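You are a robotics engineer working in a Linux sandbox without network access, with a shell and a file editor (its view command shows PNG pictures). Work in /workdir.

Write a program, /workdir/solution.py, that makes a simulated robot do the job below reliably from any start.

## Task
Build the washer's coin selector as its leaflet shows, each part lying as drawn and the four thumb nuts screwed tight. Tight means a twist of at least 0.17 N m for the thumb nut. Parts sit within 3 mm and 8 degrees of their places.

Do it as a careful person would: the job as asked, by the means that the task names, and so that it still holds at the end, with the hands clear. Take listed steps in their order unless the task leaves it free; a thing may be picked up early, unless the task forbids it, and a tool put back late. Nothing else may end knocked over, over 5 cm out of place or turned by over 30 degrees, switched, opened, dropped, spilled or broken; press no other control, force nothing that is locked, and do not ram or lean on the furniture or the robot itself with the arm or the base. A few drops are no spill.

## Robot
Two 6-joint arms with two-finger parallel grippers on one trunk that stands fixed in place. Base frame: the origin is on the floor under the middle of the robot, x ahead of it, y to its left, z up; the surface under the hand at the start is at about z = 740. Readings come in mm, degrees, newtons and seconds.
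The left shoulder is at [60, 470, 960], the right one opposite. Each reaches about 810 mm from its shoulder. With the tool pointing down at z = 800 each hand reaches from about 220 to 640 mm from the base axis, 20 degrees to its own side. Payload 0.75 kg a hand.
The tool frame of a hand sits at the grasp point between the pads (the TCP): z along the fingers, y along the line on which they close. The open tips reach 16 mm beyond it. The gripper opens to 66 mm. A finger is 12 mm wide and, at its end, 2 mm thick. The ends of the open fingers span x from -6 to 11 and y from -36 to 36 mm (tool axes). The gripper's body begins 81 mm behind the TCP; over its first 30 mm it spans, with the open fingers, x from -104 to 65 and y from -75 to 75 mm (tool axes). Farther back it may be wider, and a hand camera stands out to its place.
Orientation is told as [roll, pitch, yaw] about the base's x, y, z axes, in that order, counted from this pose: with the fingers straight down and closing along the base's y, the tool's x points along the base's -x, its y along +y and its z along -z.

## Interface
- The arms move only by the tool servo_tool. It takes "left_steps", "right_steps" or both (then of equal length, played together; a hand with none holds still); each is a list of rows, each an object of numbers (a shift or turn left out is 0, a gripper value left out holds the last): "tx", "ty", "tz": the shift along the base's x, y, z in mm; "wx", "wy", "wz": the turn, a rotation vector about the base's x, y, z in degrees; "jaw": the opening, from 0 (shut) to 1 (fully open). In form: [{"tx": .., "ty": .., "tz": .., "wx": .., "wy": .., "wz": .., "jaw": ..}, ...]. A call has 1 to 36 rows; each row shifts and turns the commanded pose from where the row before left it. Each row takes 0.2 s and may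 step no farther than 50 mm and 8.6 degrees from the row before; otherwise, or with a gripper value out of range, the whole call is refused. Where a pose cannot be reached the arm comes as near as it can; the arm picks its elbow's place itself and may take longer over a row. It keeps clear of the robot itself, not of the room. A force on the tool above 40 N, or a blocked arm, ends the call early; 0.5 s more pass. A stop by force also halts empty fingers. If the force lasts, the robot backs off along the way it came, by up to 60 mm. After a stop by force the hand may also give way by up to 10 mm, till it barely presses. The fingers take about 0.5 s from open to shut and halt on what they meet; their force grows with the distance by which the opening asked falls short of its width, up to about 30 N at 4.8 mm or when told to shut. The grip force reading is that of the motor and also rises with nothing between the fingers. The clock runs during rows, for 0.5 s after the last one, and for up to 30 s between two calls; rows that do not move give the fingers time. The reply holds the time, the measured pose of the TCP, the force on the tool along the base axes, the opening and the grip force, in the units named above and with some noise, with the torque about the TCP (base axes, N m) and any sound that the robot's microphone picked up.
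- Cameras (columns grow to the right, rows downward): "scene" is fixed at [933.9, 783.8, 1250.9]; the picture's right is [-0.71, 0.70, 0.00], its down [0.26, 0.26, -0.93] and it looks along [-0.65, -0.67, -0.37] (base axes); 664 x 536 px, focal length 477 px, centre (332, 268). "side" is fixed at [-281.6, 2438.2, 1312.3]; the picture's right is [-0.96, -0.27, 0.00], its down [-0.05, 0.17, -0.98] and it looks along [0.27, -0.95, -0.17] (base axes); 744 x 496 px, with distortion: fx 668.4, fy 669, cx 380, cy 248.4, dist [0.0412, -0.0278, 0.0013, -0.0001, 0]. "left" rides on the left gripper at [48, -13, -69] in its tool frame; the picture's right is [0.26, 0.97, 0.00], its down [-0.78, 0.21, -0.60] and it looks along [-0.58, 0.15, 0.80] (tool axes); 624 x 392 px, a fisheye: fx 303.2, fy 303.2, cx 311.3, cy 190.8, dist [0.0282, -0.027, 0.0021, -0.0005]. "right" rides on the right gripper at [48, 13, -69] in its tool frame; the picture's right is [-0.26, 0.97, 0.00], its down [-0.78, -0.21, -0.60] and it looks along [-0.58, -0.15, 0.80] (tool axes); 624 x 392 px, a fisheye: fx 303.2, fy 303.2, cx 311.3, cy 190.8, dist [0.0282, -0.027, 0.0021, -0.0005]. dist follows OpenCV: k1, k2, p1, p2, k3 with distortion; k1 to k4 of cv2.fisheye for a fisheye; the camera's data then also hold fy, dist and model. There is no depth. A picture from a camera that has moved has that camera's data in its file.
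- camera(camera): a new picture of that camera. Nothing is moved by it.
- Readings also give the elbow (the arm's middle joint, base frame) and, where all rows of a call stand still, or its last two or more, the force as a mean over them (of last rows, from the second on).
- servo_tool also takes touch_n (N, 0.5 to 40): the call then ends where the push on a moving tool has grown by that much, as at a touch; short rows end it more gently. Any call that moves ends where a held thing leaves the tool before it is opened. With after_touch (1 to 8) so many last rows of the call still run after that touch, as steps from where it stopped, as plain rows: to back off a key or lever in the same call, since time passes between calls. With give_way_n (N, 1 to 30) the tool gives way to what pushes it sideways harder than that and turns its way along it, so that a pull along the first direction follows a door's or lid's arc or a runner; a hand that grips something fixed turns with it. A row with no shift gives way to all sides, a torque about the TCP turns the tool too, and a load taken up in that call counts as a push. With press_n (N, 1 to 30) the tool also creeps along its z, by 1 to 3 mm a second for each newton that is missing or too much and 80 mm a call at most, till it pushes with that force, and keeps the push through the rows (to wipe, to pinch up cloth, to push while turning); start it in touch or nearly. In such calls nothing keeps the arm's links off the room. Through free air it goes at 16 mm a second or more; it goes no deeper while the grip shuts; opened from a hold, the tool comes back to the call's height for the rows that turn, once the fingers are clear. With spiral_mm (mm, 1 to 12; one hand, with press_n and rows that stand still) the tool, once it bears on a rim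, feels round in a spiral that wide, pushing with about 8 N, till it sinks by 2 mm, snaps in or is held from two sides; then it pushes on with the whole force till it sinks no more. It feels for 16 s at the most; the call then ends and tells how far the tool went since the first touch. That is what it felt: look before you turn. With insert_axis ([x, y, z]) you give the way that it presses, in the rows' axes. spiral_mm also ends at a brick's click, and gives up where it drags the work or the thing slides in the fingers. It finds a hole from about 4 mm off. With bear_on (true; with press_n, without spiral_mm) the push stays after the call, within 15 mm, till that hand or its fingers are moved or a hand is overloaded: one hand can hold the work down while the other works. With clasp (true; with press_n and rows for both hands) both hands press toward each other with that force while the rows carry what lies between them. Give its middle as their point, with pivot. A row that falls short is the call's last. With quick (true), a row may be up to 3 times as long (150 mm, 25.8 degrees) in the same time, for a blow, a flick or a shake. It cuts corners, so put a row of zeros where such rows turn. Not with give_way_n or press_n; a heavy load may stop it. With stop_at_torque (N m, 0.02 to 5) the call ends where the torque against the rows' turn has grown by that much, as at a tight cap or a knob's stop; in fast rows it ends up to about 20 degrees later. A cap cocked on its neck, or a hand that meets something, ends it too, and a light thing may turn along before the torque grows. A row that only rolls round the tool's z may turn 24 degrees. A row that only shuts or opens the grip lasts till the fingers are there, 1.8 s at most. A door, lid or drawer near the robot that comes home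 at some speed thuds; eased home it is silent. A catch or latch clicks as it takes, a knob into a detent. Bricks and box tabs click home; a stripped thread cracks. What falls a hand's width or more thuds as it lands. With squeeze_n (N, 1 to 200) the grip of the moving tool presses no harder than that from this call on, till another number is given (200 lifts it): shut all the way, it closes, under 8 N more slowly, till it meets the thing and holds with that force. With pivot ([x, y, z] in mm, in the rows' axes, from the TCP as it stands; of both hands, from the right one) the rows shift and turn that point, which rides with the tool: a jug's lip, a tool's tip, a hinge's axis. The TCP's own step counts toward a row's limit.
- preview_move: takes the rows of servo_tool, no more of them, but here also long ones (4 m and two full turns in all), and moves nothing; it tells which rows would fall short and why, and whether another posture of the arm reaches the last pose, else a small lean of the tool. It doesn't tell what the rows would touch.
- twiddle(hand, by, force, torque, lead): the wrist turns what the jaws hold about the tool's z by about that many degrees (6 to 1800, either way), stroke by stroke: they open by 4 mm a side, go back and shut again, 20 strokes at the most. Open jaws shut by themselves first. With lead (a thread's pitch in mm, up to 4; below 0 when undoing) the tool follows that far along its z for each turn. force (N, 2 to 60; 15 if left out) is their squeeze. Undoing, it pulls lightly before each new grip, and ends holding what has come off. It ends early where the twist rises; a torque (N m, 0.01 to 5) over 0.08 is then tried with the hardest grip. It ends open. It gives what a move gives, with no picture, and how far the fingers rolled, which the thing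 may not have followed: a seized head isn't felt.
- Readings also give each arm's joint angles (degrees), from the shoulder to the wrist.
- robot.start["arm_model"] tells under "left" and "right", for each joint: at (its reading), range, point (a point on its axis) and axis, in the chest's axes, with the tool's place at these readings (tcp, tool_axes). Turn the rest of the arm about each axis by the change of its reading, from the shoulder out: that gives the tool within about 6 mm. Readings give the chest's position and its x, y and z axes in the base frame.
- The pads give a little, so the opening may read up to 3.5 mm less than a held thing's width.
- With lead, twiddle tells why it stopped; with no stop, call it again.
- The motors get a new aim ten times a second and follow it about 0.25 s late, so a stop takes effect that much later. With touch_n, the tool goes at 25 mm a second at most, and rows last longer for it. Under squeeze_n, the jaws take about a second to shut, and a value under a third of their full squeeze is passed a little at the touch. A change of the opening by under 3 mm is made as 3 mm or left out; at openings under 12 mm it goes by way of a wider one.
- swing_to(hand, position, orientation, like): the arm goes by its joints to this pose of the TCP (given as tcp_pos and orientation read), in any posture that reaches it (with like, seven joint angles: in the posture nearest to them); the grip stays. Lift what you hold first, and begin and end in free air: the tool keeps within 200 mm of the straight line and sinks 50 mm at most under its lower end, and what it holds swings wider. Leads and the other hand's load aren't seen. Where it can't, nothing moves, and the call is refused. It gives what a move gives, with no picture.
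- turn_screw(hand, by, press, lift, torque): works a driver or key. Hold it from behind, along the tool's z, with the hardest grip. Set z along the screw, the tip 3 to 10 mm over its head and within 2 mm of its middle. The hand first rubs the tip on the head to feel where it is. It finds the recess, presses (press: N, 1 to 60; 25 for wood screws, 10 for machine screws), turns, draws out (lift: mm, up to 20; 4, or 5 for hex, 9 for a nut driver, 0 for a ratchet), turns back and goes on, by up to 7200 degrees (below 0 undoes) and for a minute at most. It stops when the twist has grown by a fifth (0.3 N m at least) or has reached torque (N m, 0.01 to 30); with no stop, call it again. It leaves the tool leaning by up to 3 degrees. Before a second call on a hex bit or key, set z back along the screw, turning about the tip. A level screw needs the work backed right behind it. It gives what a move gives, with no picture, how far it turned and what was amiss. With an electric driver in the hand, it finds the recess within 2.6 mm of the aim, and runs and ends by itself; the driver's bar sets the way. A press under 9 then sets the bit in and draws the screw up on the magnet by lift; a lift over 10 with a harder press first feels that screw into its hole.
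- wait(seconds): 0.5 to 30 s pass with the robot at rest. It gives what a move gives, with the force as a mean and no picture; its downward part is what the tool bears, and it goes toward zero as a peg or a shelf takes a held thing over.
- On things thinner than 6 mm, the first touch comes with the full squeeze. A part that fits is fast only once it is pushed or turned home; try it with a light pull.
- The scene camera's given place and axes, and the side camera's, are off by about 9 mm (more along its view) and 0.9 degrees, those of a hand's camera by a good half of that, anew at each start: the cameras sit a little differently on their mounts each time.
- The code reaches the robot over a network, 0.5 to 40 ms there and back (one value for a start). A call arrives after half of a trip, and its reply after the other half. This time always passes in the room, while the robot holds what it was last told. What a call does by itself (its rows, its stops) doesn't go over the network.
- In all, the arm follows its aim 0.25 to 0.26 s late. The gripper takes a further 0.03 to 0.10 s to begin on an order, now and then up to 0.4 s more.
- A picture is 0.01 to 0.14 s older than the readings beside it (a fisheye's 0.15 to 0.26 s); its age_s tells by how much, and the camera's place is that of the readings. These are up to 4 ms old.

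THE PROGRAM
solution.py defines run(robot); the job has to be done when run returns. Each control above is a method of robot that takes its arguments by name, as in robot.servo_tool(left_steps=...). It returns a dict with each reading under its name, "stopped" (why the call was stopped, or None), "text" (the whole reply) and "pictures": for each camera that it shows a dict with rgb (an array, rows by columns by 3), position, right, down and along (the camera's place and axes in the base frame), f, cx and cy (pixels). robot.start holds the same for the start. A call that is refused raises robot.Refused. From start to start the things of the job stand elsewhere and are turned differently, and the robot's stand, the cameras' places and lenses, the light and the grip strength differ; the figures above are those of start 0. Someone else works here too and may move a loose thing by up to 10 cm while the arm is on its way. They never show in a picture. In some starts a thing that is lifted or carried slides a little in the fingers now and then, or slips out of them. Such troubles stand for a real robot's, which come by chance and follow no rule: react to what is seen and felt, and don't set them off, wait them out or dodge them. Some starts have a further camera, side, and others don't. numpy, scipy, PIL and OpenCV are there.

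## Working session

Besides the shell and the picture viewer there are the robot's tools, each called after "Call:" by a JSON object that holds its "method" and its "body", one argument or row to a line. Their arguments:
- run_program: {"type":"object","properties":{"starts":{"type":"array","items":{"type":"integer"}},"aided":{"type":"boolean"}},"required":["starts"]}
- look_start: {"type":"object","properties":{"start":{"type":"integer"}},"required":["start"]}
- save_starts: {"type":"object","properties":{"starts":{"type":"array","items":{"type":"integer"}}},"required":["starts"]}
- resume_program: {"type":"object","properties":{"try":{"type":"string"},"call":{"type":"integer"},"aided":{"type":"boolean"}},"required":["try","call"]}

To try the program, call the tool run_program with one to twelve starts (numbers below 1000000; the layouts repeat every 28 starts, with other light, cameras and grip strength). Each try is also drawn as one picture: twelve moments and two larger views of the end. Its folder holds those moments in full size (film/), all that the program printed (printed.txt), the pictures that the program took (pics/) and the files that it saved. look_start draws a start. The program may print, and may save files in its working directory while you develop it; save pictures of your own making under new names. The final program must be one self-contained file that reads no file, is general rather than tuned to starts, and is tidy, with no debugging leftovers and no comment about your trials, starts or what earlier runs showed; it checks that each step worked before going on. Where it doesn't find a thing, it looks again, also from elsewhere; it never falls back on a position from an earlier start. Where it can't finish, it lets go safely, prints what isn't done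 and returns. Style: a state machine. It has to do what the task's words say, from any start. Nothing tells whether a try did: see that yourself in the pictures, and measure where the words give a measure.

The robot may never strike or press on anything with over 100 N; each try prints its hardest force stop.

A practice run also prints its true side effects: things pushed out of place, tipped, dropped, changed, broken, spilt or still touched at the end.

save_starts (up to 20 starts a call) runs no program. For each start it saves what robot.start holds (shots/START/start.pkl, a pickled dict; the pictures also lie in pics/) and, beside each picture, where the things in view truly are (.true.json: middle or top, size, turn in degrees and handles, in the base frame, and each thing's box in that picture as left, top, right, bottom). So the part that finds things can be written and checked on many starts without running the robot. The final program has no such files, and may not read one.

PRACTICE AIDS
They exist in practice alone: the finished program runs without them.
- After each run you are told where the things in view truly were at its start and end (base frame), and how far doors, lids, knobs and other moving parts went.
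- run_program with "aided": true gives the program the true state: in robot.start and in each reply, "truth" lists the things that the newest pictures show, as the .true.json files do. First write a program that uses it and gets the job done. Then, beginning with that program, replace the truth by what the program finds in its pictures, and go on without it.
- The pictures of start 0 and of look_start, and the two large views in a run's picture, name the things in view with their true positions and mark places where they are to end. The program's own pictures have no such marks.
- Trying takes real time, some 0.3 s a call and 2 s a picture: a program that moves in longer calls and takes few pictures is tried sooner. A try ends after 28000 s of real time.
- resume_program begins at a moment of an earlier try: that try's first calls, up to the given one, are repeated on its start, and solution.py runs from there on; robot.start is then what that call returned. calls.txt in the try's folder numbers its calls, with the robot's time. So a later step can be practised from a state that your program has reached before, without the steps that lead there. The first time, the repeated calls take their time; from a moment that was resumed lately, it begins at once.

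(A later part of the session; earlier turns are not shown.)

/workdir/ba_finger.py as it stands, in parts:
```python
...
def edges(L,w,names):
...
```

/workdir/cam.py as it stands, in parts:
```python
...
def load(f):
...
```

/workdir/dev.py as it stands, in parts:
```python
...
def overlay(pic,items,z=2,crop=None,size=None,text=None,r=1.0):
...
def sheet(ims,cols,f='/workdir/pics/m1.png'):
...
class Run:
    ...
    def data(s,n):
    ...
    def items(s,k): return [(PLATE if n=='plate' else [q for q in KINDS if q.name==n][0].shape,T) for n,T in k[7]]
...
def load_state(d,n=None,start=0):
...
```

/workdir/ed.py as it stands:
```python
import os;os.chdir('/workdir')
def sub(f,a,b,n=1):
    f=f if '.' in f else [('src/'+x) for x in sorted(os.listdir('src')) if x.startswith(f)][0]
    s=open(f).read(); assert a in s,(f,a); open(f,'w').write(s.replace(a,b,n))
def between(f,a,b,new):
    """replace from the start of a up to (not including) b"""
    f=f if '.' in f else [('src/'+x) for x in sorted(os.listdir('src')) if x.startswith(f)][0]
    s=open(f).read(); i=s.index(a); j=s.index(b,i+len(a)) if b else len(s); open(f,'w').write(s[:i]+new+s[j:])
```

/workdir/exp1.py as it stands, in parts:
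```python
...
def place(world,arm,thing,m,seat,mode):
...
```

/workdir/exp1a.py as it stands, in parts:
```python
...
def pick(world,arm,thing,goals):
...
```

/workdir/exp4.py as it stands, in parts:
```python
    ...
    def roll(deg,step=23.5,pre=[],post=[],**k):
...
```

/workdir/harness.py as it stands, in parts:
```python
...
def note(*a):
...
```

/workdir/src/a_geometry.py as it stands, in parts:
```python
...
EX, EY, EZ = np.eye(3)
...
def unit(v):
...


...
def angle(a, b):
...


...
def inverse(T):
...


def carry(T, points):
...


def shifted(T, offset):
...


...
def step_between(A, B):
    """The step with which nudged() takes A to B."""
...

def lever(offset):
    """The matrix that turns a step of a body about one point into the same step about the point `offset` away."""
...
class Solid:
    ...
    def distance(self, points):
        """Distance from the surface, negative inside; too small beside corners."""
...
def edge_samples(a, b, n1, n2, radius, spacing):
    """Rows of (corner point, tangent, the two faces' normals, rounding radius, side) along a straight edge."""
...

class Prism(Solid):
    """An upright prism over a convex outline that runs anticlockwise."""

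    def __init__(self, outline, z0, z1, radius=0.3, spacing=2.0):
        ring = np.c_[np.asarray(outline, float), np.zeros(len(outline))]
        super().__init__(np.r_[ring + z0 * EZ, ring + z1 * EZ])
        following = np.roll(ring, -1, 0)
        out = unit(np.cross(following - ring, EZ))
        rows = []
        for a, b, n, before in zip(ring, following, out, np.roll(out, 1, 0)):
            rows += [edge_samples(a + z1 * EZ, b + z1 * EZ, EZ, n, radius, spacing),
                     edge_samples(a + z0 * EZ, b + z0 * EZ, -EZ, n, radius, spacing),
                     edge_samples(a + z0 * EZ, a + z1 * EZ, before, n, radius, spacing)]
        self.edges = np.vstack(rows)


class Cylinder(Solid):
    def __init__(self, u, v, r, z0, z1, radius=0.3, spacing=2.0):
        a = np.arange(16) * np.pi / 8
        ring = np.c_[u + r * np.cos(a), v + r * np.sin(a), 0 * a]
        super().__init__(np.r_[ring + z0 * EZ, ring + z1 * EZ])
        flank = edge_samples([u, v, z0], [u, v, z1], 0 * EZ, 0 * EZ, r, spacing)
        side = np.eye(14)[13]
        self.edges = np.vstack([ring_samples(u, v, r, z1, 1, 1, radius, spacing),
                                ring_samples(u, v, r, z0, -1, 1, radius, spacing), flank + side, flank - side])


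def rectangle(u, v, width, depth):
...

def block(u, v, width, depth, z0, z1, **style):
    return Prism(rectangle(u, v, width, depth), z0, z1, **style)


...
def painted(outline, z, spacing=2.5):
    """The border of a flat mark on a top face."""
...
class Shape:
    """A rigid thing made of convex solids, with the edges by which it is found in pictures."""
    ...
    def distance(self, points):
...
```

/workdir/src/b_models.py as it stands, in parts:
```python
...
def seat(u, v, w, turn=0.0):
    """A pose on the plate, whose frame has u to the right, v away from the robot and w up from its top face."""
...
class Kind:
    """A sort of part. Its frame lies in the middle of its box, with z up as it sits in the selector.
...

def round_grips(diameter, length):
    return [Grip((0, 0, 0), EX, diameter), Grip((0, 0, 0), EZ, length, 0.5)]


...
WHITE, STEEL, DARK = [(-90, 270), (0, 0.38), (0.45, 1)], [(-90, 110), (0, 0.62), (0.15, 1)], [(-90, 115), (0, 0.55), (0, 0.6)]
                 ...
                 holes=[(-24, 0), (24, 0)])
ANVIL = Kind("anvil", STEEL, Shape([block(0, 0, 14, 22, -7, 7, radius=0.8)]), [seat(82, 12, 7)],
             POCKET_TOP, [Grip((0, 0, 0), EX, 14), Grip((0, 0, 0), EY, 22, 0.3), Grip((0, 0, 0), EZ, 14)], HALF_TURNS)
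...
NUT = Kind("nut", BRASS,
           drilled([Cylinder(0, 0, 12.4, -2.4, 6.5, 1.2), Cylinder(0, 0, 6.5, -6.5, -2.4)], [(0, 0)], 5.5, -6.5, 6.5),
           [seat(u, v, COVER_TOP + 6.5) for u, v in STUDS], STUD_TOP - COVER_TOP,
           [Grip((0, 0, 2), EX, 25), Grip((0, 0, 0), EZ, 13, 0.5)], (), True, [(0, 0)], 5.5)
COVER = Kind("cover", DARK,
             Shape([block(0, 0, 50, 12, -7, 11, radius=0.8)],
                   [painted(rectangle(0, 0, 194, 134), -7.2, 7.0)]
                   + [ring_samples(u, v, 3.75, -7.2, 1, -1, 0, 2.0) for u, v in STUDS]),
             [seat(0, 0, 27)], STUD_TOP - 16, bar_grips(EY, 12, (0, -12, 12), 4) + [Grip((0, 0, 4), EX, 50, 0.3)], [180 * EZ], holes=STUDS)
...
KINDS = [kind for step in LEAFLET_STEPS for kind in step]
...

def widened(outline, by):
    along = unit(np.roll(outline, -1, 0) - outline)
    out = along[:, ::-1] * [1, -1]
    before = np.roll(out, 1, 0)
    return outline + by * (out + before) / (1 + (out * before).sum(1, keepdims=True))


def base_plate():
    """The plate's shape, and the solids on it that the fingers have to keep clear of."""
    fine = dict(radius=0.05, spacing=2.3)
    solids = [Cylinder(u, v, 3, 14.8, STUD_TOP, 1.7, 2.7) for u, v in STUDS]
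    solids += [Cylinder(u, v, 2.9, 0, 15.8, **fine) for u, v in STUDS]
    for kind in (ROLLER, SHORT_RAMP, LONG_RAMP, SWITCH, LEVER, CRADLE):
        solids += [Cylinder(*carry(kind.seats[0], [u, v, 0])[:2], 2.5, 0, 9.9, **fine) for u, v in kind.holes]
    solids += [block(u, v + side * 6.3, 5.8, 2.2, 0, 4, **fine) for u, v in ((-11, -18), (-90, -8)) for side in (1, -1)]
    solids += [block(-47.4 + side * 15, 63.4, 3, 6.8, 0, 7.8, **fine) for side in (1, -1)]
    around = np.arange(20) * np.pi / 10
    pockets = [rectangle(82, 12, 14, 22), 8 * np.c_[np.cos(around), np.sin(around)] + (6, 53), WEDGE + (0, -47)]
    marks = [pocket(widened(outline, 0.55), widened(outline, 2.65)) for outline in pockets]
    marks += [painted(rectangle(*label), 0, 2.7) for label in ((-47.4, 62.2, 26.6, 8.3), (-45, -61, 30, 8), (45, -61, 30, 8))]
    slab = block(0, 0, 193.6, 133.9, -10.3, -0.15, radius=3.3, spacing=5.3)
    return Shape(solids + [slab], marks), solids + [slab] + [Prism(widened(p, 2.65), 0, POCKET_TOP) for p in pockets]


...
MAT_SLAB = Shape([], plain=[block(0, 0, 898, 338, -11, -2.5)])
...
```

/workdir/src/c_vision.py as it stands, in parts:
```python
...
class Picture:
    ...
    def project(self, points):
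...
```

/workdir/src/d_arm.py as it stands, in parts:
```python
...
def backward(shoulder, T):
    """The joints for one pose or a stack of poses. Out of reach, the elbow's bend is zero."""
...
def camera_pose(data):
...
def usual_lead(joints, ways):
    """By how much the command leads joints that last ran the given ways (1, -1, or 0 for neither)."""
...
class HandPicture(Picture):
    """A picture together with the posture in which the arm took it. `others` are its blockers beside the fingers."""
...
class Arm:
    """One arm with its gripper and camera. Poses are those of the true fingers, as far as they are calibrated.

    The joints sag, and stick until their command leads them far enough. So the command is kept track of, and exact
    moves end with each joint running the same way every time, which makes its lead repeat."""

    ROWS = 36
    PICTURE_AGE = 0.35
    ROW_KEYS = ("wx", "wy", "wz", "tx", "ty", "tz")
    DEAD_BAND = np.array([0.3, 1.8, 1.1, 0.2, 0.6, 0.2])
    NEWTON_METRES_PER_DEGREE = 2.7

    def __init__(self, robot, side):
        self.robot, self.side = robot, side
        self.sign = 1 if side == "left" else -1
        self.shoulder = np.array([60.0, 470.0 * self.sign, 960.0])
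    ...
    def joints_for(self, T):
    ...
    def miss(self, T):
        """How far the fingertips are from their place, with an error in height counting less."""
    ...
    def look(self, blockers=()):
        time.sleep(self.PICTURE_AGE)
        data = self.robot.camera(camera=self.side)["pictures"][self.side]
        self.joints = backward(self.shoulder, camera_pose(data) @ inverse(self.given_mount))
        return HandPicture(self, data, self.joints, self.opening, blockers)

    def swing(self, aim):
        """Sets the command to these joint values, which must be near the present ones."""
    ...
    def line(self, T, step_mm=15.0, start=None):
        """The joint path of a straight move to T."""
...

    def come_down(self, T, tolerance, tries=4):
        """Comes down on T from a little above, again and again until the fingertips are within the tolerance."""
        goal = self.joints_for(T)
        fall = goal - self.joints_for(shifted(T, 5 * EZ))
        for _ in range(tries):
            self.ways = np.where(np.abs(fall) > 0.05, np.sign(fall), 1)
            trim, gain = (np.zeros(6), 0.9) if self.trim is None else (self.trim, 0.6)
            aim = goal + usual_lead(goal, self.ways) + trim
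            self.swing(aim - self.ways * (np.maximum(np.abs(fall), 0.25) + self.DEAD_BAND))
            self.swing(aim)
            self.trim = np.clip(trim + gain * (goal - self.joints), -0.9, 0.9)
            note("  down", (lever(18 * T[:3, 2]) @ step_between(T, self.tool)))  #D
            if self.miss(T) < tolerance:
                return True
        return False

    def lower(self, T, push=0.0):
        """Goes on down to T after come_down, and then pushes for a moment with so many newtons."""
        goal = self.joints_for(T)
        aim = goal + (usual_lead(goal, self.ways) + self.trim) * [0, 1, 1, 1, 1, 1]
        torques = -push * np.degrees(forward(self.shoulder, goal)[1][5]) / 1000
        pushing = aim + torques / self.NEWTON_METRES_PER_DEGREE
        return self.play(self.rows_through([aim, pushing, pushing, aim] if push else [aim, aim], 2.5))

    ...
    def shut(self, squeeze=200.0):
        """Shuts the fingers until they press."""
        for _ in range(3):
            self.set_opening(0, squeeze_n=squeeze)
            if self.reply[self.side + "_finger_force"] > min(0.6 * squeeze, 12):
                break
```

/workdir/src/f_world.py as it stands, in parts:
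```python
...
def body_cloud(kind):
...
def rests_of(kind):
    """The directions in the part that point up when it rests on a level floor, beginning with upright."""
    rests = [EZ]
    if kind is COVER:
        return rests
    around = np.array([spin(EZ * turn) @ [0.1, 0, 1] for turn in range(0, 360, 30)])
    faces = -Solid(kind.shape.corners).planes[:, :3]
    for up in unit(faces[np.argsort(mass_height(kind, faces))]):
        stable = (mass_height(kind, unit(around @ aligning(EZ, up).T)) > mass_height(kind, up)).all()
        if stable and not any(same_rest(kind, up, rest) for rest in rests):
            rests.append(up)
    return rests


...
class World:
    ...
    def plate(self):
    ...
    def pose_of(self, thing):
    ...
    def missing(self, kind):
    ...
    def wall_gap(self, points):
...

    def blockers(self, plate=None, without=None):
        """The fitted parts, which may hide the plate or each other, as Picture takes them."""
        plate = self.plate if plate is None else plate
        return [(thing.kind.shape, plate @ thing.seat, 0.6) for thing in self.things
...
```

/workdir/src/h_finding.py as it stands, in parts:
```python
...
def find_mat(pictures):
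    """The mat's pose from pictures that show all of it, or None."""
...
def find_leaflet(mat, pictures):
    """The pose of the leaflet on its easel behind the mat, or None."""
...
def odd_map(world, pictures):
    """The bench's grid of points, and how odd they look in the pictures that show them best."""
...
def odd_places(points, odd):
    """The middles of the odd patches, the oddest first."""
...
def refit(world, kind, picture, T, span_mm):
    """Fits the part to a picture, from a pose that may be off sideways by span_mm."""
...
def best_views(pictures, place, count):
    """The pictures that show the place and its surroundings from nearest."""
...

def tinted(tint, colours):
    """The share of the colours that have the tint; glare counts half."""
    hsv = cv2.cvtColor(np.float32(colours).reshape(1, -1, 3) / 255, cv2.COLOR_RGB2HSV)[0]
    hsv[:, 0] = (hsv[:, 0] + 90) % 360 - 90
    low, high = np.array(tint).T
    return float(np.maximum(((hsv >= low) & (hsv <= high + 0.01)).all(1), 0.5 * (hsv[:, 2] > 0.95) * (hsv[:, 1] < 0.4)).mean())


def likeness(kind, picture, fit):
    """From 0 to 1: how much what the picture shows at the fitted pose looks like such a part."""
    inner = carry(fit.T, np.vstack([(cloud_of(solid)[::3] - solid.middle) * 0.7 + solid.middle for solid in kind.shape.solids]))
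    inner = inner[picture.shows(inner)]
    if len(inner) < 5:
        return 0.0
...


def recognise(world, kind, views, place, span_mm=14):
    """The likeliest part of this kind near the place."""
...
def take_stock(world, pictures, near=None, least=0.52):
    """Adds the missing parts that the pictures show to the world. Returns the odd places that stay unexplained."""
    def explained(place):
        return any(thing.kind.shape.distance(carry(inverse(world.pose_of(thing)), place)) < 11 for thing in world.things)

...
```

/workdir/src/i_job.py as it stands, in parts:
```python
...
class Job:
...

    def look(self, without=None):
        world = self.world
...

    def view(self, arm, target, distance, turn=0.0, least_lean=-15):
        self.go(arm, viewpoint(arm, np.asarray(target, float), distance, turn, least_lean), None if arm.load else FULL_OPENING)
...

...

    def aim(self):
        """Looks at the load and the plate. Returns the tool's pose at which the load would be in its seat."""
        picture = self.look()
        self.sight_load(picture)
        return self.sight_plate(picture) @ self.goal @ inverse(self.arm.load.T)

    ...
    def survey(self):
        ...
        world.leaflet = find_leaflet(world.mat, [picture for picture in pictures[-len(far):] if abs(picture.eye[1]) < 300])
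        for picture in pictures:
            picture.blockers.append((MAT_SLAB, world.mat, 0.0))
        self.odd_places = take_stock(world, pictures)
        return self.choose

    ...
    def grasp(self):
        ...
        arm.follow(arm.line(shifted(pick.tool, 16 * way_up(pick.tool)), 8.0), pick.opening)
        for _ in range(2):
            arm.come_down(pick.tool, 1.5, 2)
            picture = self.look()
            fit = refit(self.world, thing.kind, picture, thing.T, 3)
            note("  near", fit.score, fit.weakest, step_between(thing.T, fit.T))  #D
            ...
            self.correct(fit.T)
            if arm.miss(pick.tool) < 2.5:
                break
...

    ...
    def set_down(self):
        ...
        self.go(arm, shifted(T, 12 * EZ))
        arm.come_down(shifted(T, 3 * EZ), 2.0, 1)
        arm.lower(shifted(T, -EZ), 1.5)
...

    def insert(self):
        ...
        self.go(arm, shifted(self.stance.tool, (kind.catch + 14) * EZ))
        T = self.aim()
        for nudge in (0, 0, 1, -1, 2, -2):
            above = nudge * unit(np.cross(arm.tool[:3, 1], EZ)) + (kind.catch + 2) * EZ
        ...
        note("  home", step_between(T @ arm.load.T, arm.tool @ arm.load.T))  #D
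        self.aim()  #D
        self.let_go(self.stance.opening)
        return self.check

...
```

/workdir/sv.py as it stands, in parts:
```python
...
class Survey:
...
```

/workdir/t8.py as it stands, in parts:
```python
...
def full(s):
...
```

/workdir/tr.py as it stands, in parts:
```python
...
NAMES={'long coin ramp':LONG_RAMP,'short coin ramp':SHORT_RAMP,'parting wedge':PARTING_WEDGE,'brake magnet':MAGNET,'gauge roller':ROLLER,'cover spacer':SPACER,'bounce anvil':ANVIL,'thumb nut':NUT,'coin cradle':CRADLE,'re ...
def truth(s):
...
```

```bash
cd /workdir; python3 - <<'E'
from ed import *
between('d','    def come_down(','    def lower(','''    def come_down(self, T, blockers=()):
        """Comes down on T from a little above and takes a picture there. The miss trims the next command."""
        goal = self.joints_for(T)
        fall = goal - self.joints_for(shifted(T, 5 * EZ))
        self.ways = np.where(np.abs(fall) > 0.05, np.sign(fall), 1)
        trim, gain = (np.zeros(6), 0.9) if self.trim is None else (self.trim, 0.6)
        aim = goal + usual_lead(goal, self.ways) + trim
        self.swing(aim - self.ways * (np.maximum(np.abs(fall), 0.25) + self.DEAD_BAND))
        self.swing(aim)
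        picture = self.look(blockers)
        self.trim = np.clip(trim + gain * (goal - self.joints), -0.9, 0.9)
        note("  down", (lever(18 * T[:3, 2]) @ step_between(T, self.tool)), "trim", self.trim)  #D
        return picture

''')
sub('d','PICTURE_AGE = 0.35','SETTLING_TIME = 0.5');sub('d','self.PICTURE_AGE','self.SETTLING_TIME')
between('i','    def look(self, without','    def view(','''    def look(self):
        return self.arm.look(self.world.blockers())

    def come_down(self, T):
        return self.arm.come_down(T, self.world.blockers())

''')
between('f','    def blockers(',None,'''    def blockers(self, without=None):
        """The mat and the fitted parts, which may hide things, as Picture takes them."""
        fitted = [thing for thing in self.things if thing.seat is not None and thing is not without]
        return [(MAT_SLAB, self.mat, 0.0)] * (self.mat is not None) + [(thing.kind.shape, self.pose_of(thing), 0.6) for thing in fitted]
''')
sub('i','''        for picture in pictures:
            picture.blockers.append((MAT_SLAB, world.mat, 0.0))
''','''        for picture in pictures:
            picture.blockers += world.blockers()
''')
sub('i','''    def aim(self):
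        """Looks at the load and the plate. Returns the tool's pose at which the load would be in its seat."""
        picture = self.look()
''','''    def aim(self, picture):
        """From a picture of the load and the plate: the tool's pose at which the load would be in its seat."""
''')
sub('i','''        for _ in range(2):
            arm.come_down(pick.tool, 1.5, 2)
            picture = self.look()
''','''        for _ in range(3):
            picture = self.come_down(pick.tool)
''')
sub('i','arm.miss(pick.tool) < 2.5','arm.miss(pick.tool) < 2.0')
sub('i','arm.come_down(shifted(T, 3 * EZ), 2.0, 1)','self.come_down(shifted(T, 3 * EZ))')
sub('i','''        T = self.aim()
        for nudge''','''        T = self.aim(self.look())
        for nudge''')
sub('i','''            for _ in range(3):
                arm.come_down(shifted(T, above), 0.5, 3)
                T = self.aim()
                if arm.miss(shifted(T, above)) < 0.7:''','''            for tolerance in (0.5, 0.5, 0.6, 0.7, 0.9):
                T = self.aim(self.come_down(shifted(T, above)))
                if arm.miss(shifted(T, above)) < tolerance:''')
sub('i','            T = self.aim()\n','            T = self.aim(self.look())\n')
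sub('i','        self.aim()  #D\n','')
E
awk '{n=substr($1,2)+0} n>=104 && n<=116' runs/019_start16/notes.txt | cut -c1-130; python3 vw.py 019_start16 raw 106 108 110 112
```

```text
[104]   sight 0.65 449 [-0.15  0.13 -0.07  0.17 -0.31  0.68]
[104]   CHECK roller 0.76 0.70 [ 1.09 -1.43 -0.07  0.52 -0.21 -0.12]
[104] == choose roller right
[104]   plan short ramp right cost 1.89 seat leans 15.00 15.00 width 48 [ 437.36 -311.84  758.19]
[104] == approach short ramp right
[106]   seen 0.08 [ -0.02  -0.    23.64   8.24 -20.57  -0.65]
[106] == choose short ramp right
[106] == search short ramp right
[112] == choose short ramp right
[112] == search short ramp right
[116] == choose short ramp right
[116] == search short ramp right
```

View /workdir/pics/m1.png

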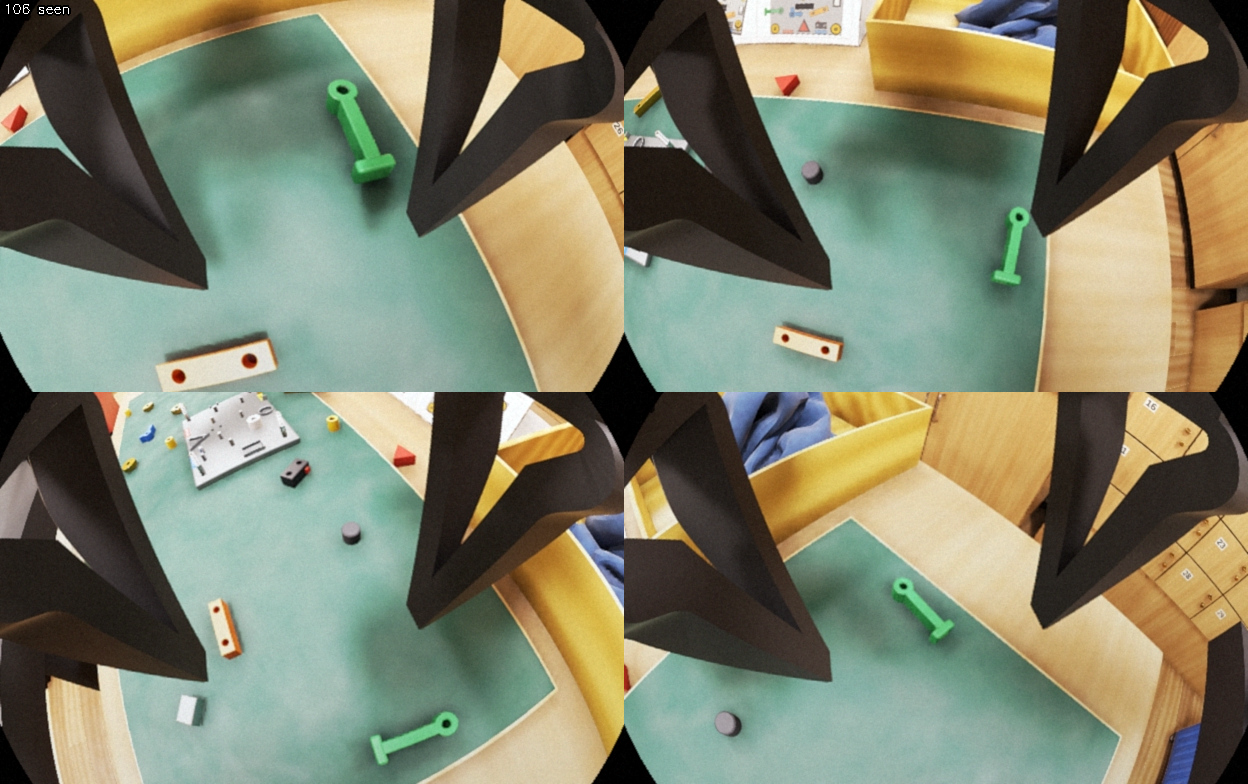

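```bash
cd /workdir; awk '{n=substr($1,2)+0} (n>=217 && n<=253) || (n>=346 && n<=384)' runs/019_start13/notes.txt | grep "seen\|near\|load\|CHECK\|grip" | cut -c1-120 | awk 'NR<=5 || /seen|near|CHECK|grip/ || NR%3==0'; grep found runs/019_start27/notes.txt | tail -4
cat > vk.py <<'E'
"""vk.py run:from-to:tag ... crops of kept pictures"""
from dev import *
ims=[];R={}
for a in sys.argv[1:]:
    d,rng,tag=a.split(':');lo,_,hi=rng.partition('-');r=R.setdefault(d,None) or Run('runs/'+d);R[d]=r
    for k in r.keeps:
        if int(lo)<=k[2]<=int(hi or lo) and k[1] in tag.split(','):
            p=r.picture(k);it=r.items(k);S,T=it[0];c=T[:3,3];ims.append(overlay(p,it,crop=(p.project(c),(min(S.reach,100)+8)*303/np.linalg.norm(c-p.eye)),size=300,text=f'{k[2]} {k[1]}',r=.8))
sheet(ims,min(5,len(ims)));print(len(ims))
E
python3 vk.py 019_start13:217-232:seen,near,load 019_start13:253:check 019_start13:346-360:seen,near,load 019_start13:384:check 019_start16:442-456:seen,near,load 019_start16:466-474:seen
```

```text
[217]   CHECK long ramp 0.89 0.84 [-0.48 -0.54 -0.09 -0.4   0.29 -1.08]
[220]   seen 0.75 [ 0.74  0.42 -2.56  2.31 -0.1   0.36]
[226]   near 0.58 0.37 [ 0.23 -0.65  0.13 -0.49  1.45 -2.52]
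[227]   grip 12.90 of 14 31.50 [-0.06 -0.05  0.2   0.18 -0.77 -0.2 ]
[229]   load 0.65 0.35 [-0.15  0.15  0.26 -0.66 -0.41  2.1 ] [ 0.12 -0.41 20.94]
[231]   load 0.67 0.39 [-0.33  0.35  0.04 -0.01 -0.06  0.02] [ 0.11 -0.47 20.96]
[246]   load 0.63 0.32 [-1.37  0.11  0.55 -0.05  0.2   0.29] [ 0.07 -0.21 21.23]
[253]   CHECK anvil 0.62 0.57 [-0.58  3.26 -0.3  -0.5  -0.25  2.1 ]
[348]   seen 0.67 [-0.35 -0.16 -0.    0.68 -0.71  1.54]
[352]   near 0.84 0.74 [-0.88 -0.63 -2.71  0.05  0.16 -1.51]
[355]   near 0.83 0.77 [-0.79 -0.3   3.12  0.08 -0.09  0.66]
[356]   grip 14.60 of 16 31.30 [-0.04  0.13 -0.01 -0.27 -1.16 -0.14]
[360]   load 0.74 0.36 [-0.3   0.17  0.07 -0.07 -0.02  0.13] [ 1.09  0.32 16.48]
[377]   load 0.76 0.40 [-0.5  -0.21  0.12 -0.14  0.01  0.25] [ 1.02  0.36 16.6 ]
[384]   CHECK magnet 0.61 0.56 [ 2.46  1.37 -0.38 -0.5   0.37  1.97]
[71]   found spacer 0.65 [282.2  334.67 758.8 ] tilt 0.46
[71]   found spacer 0.64 [582.23 311.43 747.42] tilt 0.99
[71]   found anvil 0.61 [ 425.14 -405.47  759.51] tilt 0.23
[200]   found magnet 0.53 [494.84 289.83 758.85] tilt 89.92
17
```

View /workdir/pics/m1.png

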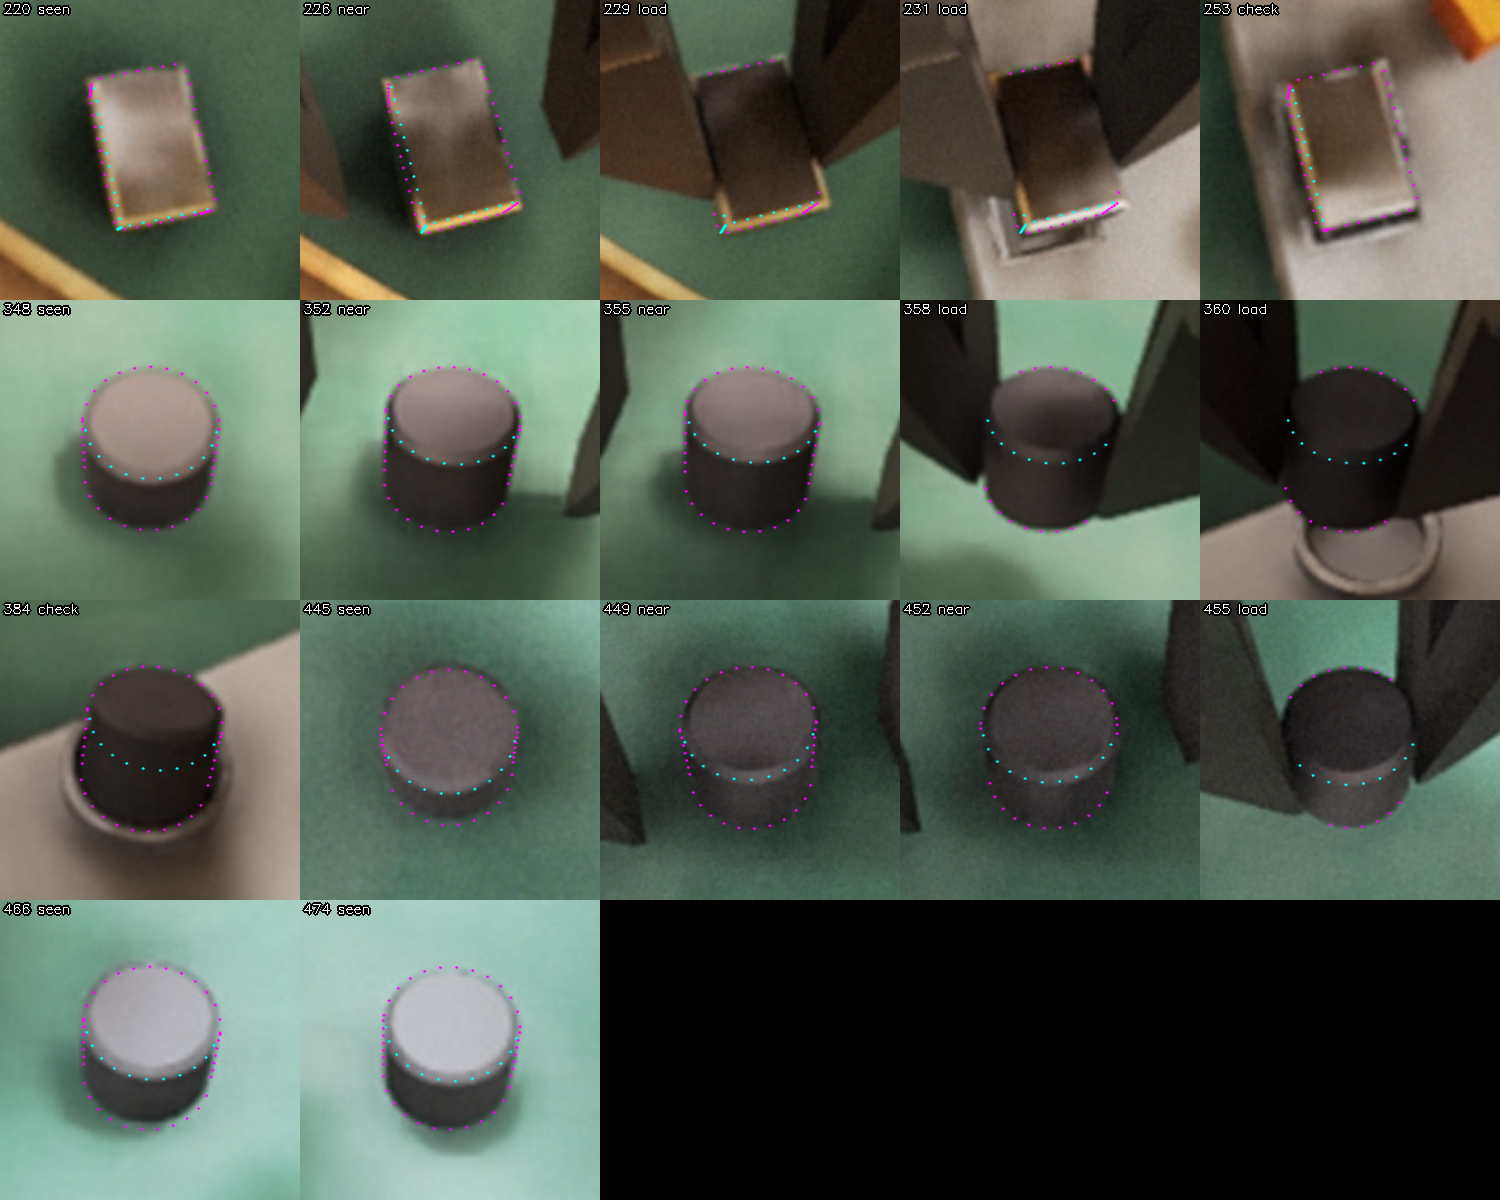

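```bash
cd /workdir; cat > vz.py <<'E'
"""vz.py run:call:tag ... raw zoomed crops"""
from dev import *
ims=[];R={}
for a in sys.argv[1:]:
    d,n,tag=a.split(':');r=R.get(d) or Run('runs/'+d);R[d]=r
    k=[k for k in r.keeps if k[2]>=int(n) and k[1]==tag][0];p=r.picture(k);it=r.items(k);S,T=it[0];c=T[:3,3]
    ims.append(overlay(p,[],crop=(p.project(c),(S.reach+3)*303/np.linalg.norm(c-p.eye)),size=300,text=f'{d[-2:]} {k[2]} {k[1]}'))
sheet(ims,min(5,len(ims)))
E
python3 vz.py 019_start16:402:seen 019_start16:406:near 019_start16:408:load 019_start16:420:load 019_start16:442:check 019_start27:168:seen 019_start27:170:near 019_start27:172:load 019_start27:180:load 019_start27:195:check 019_start13:385:seen 019_start13:388:near 019_start13:390:load 019_start13:425:load 019_start13:445:check
```

```text
(no output)
```

View /workdir/pics/m1.png

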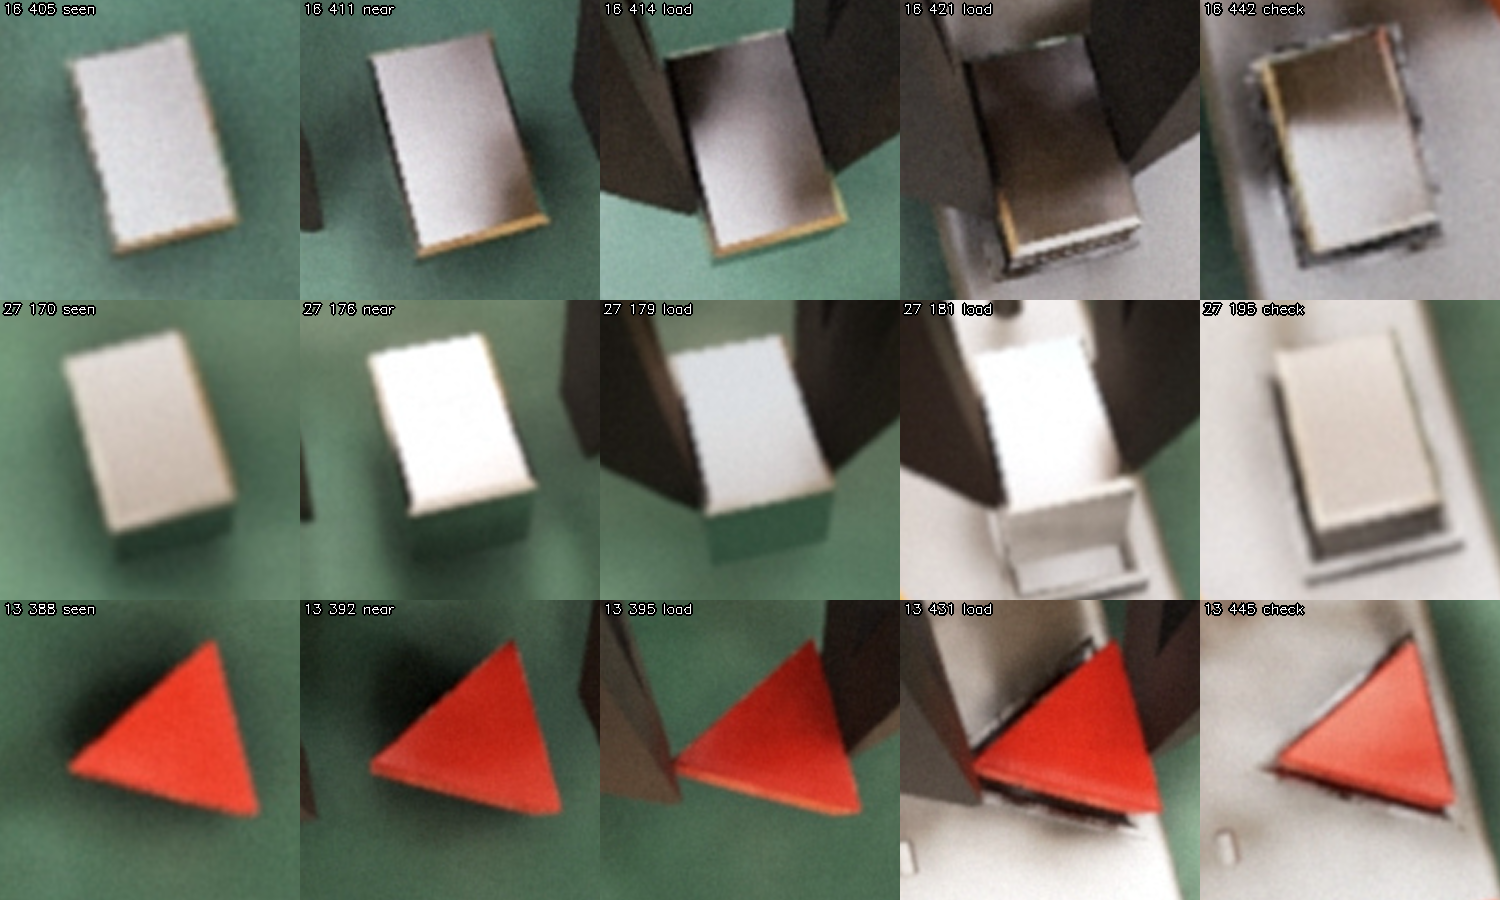

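```bash
cd /workdir; python3 - <<'E'
from ed import *
between('h','def tinted(','def likeness(','''def tinted(tint, colours):
    """The share of the colours that have the tint. Those that glare may have paled count less."""
    hsv = cv2.cvtColor(np.float32(colours).reshape(1, -1, 3) / 255, cv2.COLOR_RGB2HSV)[0]
    hsv[:, 0] = (hsv[:, 0] + 90) % 360 - 90
    low, high = np.array(tint).T
    within = (hsv >= low) & (hsv <= high + 0.01)
    paled = (hsv[:, 2] > 0.6) & (hsv[:, 1] < 0.5) & (within[:, 0] | (hsv[:, 1] < 0.13))
    return float(np.maximum(within.all(1), 0.45 * paled).mean())


''')
sub('h','''        return any(thing.kind.shape.distance(carry(inverse(world.pose_of(thing)), place)) < 11 for thing in world.things)''','''        return any(cKDTree(carry(world.pose_of(thing), body_cloud(thing.kind))[:, :2]).query(place[:2])[0] < 10 for thing in world.things)''')
sub('b','''ANVIL = Kind("anvil", STEEL, Shape([block(0, 0, 14, 22, -7, 7, radius=0.8)]), [seat(82, 12, 7)],''','''ANVIL = Kind("anvil", STEEL, bevelled(rectangle(0, 0, 14, 22), 7, 0.8), [seat(82, 12, 7)],''')
s=open('src/b_models.py').read();a=s.index('def widened(');b=s.index('def base_plate');w=s[a:b];open('src/b_models.py','w').write(s[:a]+s[b:])
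sub('a','def block(',w+'def block(')
sub('b','def round_grips(','''def bevelled(outline, half_height, bevel):
    """A mirroring prism, whose plainest edges are the inner borders of its bevels."""
    body = Prism(outline, -half_height, half_height, 0.0)
    rims = np.abs(body.edges[:, 5]) < 0.5
    body.edges[rims, :3] -= bevel * body.edges[rims, 9:12]
    faces = Prism(widened(outline, -bevel), -half_height, half_height, 0.0).edges
    body.edges = np.r_[faces[np.abs(faces[:, 5]) < 0.5], body.edges[~rims]]
    return Shape([body])


def round_grips(''')
E
python3 - <<'E'
from ed import *
between('b','def bevelled(','def round_grips(','''def bevelled(outline, half_height, bevel):
    """A mirroring prism. Its plainest edges are the inner borders of the bevels round its two faces."""
    sides = Prism(outline, bevel - half_height, half_height - bevel, 0.0)
    sides.edges = sides.edges[np.abs(sides.edges[:, 5]) > 0.5]
    faces = [painted(widened(outline, -bevel), half_height, 2.0), painted(widened(outline, -bevel), -half_height, 2.0)]
    faces[1][:, 6:12] *= -1
    return Shape([sides], faces, [Prism(widened(outline, -bevel), -half_height, half_height)])


''')
E
cat > t14.py <<'E'
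"""finder test on the surveys of whole runs: t14.py run_dirs"""
from tr import *
import dev
from multiprocessing import Pool
def pics_of(r,job,calls):
    out=[]
    for n in calls:
        e=r.calls[n]
        if e[0]=='camera':
            arm=job.arms[e[2]['camera']=='right'];out.append(HandPicture(arm,r.data(n),backward(arm.shoulder,camera_pose(e[3]['pic'])@inverse(arm.given_mount)),66.,[(MAT_SLAB,job.world.mat,0.)]))
    return out
def survey_of(d):
    r=Run('runs/'+d);S=pickle.load(open(f'runs/{d}/states.pkl','rb'));n=sorted(S)[1];job,_=load_state(d,n);p=pics_of(r,job,range(1,n+1));job.world.things=[]
    return job.world,p[:16]+p[21:25]+p[30:34]
def one(d):
    dev.note=lambda *a:0
    if d.startswith('017'):
        from sv import Survey
        s=Survey(int(d[9:]));w,pics=s.world,s.pics;w.mat=find_mat(pics);w.leaflet=find_leaflet(w.mat,[pics[i] for i in(-8,-7,-4,-3)])
        for p in pics: p.blockers.append((MAT_SLAB,w.mat,0))
    else: w,pics=survey_of(d)
    t0=time.time();odd=take_stock(w,pics);line=[];T=truth(int(d.split('start')[1]))
    for th in w.things:
        ts=[t for t in T if NAMES[t['name']] is th.kind];t=min(ts,key=lambda t:np.linalg.norm(th.T[:3,3]-t['centre']));e=th.T[:3,3]-t['centre'];tilt=angle(th.T[:3,2],EZ)
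        if th.kind is NUT and np.linalg.norm(e)>30 and th.score>.6: continue
        bad=np.linalg.norm(e[:2])>14 or abs(min(tilt,180-tilt)-t['tilt'])>8
        if bad or th.score<.6: line.append(f"{'!!' if bad else ''}{th.kind.name} {th.score:.2f} d{e.round()} T{tilt:.0f}/{t['tilt']:.0f}")
    return f'{d}: {len(w.things)} odd {len(odd)} {time.time()-t0:.0f}s MISSING {[k.name for k in KINDS if w.missing(k)]} '+' | '.join(line)
if __name__=='__main__':
    with Pool(2) as P: print('\n'.join(P.map(one,[os.path.basename(d) for a in sys.argv[1:] for d in sorted(glob.glob('runs/'+a+'*'))],1)))
E
python3 t14.py 017 019; python3 - <<'E'
from t14 import *
r=Run('runs/019_start16');job,_=load_state('019_start16',106);print(len(take_stock(job.world,pics_of(r,job,range(107,113)))))
E
```

```text
017_start0: 17 odd 9 12s MISSING ['anvil'] 
017_start1: 18 odd 11 19s MISSING [] !!anvil 0.61 d[-4. -3. -9.] T13/0 | cradle 0.60 d[-9. -2. -3.] T90/90
017_start14: 16 odd 12 18s MISSING ['short ramp', 'spacer'] lever 0.54 d[-7. -4. -2.] T94/90
017_start18: 18 odd 15 13s MISSING [] !!anvil 0.58 d[-4.  2. -1.] T90/0
017_start2: 18 odd 5 13s MISSING [] !!anvil 0.60 d[-3. -2. -0.] T90/0
017_start22: 17 odd 14 15s MISSING ['lever'] !!anvil 0.67 d[-7. -1. -1.] T91/0 | cover 0.59 d[-9.  1. -2.] T0/0
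017_start4: 17 odd 12 15s MISSING ['spacer'] !!anvil 0.61 d[-3. -3. -1.] T90/0 | cover 0.54 d[-1. -3.  0.] T0/0
017_start9: 18 odd 5 13s MISSING [] anvil 0.57 d[-0. -1.  1.] T0/0 | roller 0.55 d[ 1. -0. -2.] T90/90
019_start13: 17 odd 9 19s MISSING ['anvil'] magnet 0.60 d[ 1.  0. -0.] T1/0 | cover 0.60 d[-2.  0.  0.] T1/0
019_start16: 18 odd 5 11s MISSING [] cover 0.59 d[-9.  2. -1.] T1/0 | anvil 0.58 d[-8.  0.  1.] T0/0 | lever 0.57 d[-7.  1. -1.] T0/0
019_start27: 17 odd 6 10s MISSING ['magnet'] !!anvil 0.60 d[-4. -5.  1.] T90/0
  found short ramp 0.61 [ 399.68 -229.    758.3 ] tilt 0.22
4
```

```bash
cd /workdir; python3 - <<'E'
from ed import *
between('b','def bevelled(','def round_grips(','')
sub('b','bevelled(rectangle(0, 0, 14, 22), 7, 0.8)','Shape([block(0, 0, 14, 22, -7, 7, radius=0.1, bevel=0.6)])')
between('a','class Prism(Solid)','class Cylinder','''class Prism(Solid):
    """An upright prism over a convex outline that runs anticlockwise. A bevel makes its top face smaller."""

    def __init__(self, outline, z0, z1, radius=0.3, spacing=2.0, bevel=0.0):
        outline = np.asarray(outline, float)
        foot, top = (np.c_[ring, np.full(len(ring), z)] for ring, z in ((outline, z0), (widened(outline, -bevel), z1)))
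        super().__init__(np.r_[foot, top])
        out = unit(np.cross(np.roll(foot, -1, 0) - foot, EZ))
        rows = []
        for i in range(len(outline)):
            rows += [edge_samples(top[i - 1], top[i], EZ, out[i - 1], radius, spacing),
                     edge_samples(foot[i - 1], foot[i], -EZ, out[i - 1], radius, spacing),
                     edge_samples(foot[i], top[i], out[i - 1], out[i], radius, spacing)]
        self.edges = np.vstack(rows)


''')
sub('f','''    if kind is COVER:
        return rests
''','''    if kind in (COVER, ANVIL):
        return rests + [EY] * (kind is ANVIL)
''')
E
cat > t15.py <<'E'
"""why is a part not found: t15.py run kindname"""
from t14 import *
d=sys.argv[1];k=[k for k in KINDS if k.name==sys.argv[2]][0];dev.note=lambda *a:0
if d.startswith('017'):
    from sv import Survey
    s=Survey(int(d[9:]));w,pics=s.world,s.pics;w.mat=find_mat(pics);w.leaflet=find_leaflet(w.mat,[pics[i] for i in(-8,-7,-4,-3)])
    for p in pics: p.blockers.append((MAT_SLAB,w.mat,0))
else: w,pics=survey_of(d)
places=odd_places(*odd_map(w,pics));ims=[]
for t in truth(int(d.split('start')[1])):
    if NAMES[t['name']] is k:
        pl=min(places,key=lambda p:np.linalg.norm(p-t['centre']));v=best_views(pics,pl,3);print(t['centre'],'place',pl,len(v),'wall',w.wall_gap(pl))
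        if not v: continue
        th=recognise(w,k,v,pl);print(' score',th.score,th.T[:3,3],angle(th.T[:3,2],EZ))
        for p in v:
            f=refit(w,k,p,th.T,8);print('   ',round(f.score,2),round(f.weakest,2),round(likeness(k,p,f),2),np.linalg.norm(p.eye-pl).round());ims.append(overlay(p,[(k.shape,f.T)],crop=(p.project(pl),40),size=260,r=.7))
sheet(ims,min(6,len(ims)),'pics/m%s.png'%(sys.argv[3:]or['1'])[0])
E
python3 t15.py 019_start27 magnet 2; python3 t15.py 017_start14 "short ramp" 3; python3 t15.py 017_start22 lever 4;python3 t15.py 019_start13 anvil 5; python3 -c "
import cv2,numpy as np
I=[cv2.imread(f'pics/m{i}.png') for i in (2,3,4,5)];I=[np.pad(i,((0,0),(0,780-i.shape[1]),(0,0))) for i in I];cv2.imwrite('pics/m1.png',np.vstack([np.hstack(I[:2]),np.hstack(I[2:])]))"
```

```text
[274.0, -98.0, 758.0] place [ 275.7  -101.73  754.04] 2 wall 319.2499464218836
 score 0.48137571085874886 [ 274.86 -100.19  756.84] 0.3783178270528412
    0.58 0.5 0.51 261.0
    0.64 0.5 0.57 339.0
[357.0, -414.0, 758.0] place [ 351.07 -417.19  754.12] 2 wall 277.8226254528752
 score 0.521973561264157 [ 350.27 -416.84  758.23] 0.635002663173204
    0.84 0.8 0.38 269.0
    0.77 0.55 0.66 508.0
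[632.0, -475.0, 749.0] place [ 623.27 -484.62  754.05] 3 wall 13.977258902861536
 score 0.4886106205802104 [ 625.82 -477.75  749.44] 91.29317309185308
    0.57 0.46 0.52 262.0
    0.68 0.47 0.57 286.0
    0.59 0.38 0.49 316.0
[524.0, -375.0, 758.0] place [ 528.53 -377.92  753.98] 3 wall 116.43478331844875
 score 0.5333104761712097 [ 524.15 -373.65  758.05] 0.8256069497852895
    0.61 0.53 0.57 264.0
    0.38 0.29 0.34 334.0
    0.55 0.51 0.53 405.0
```

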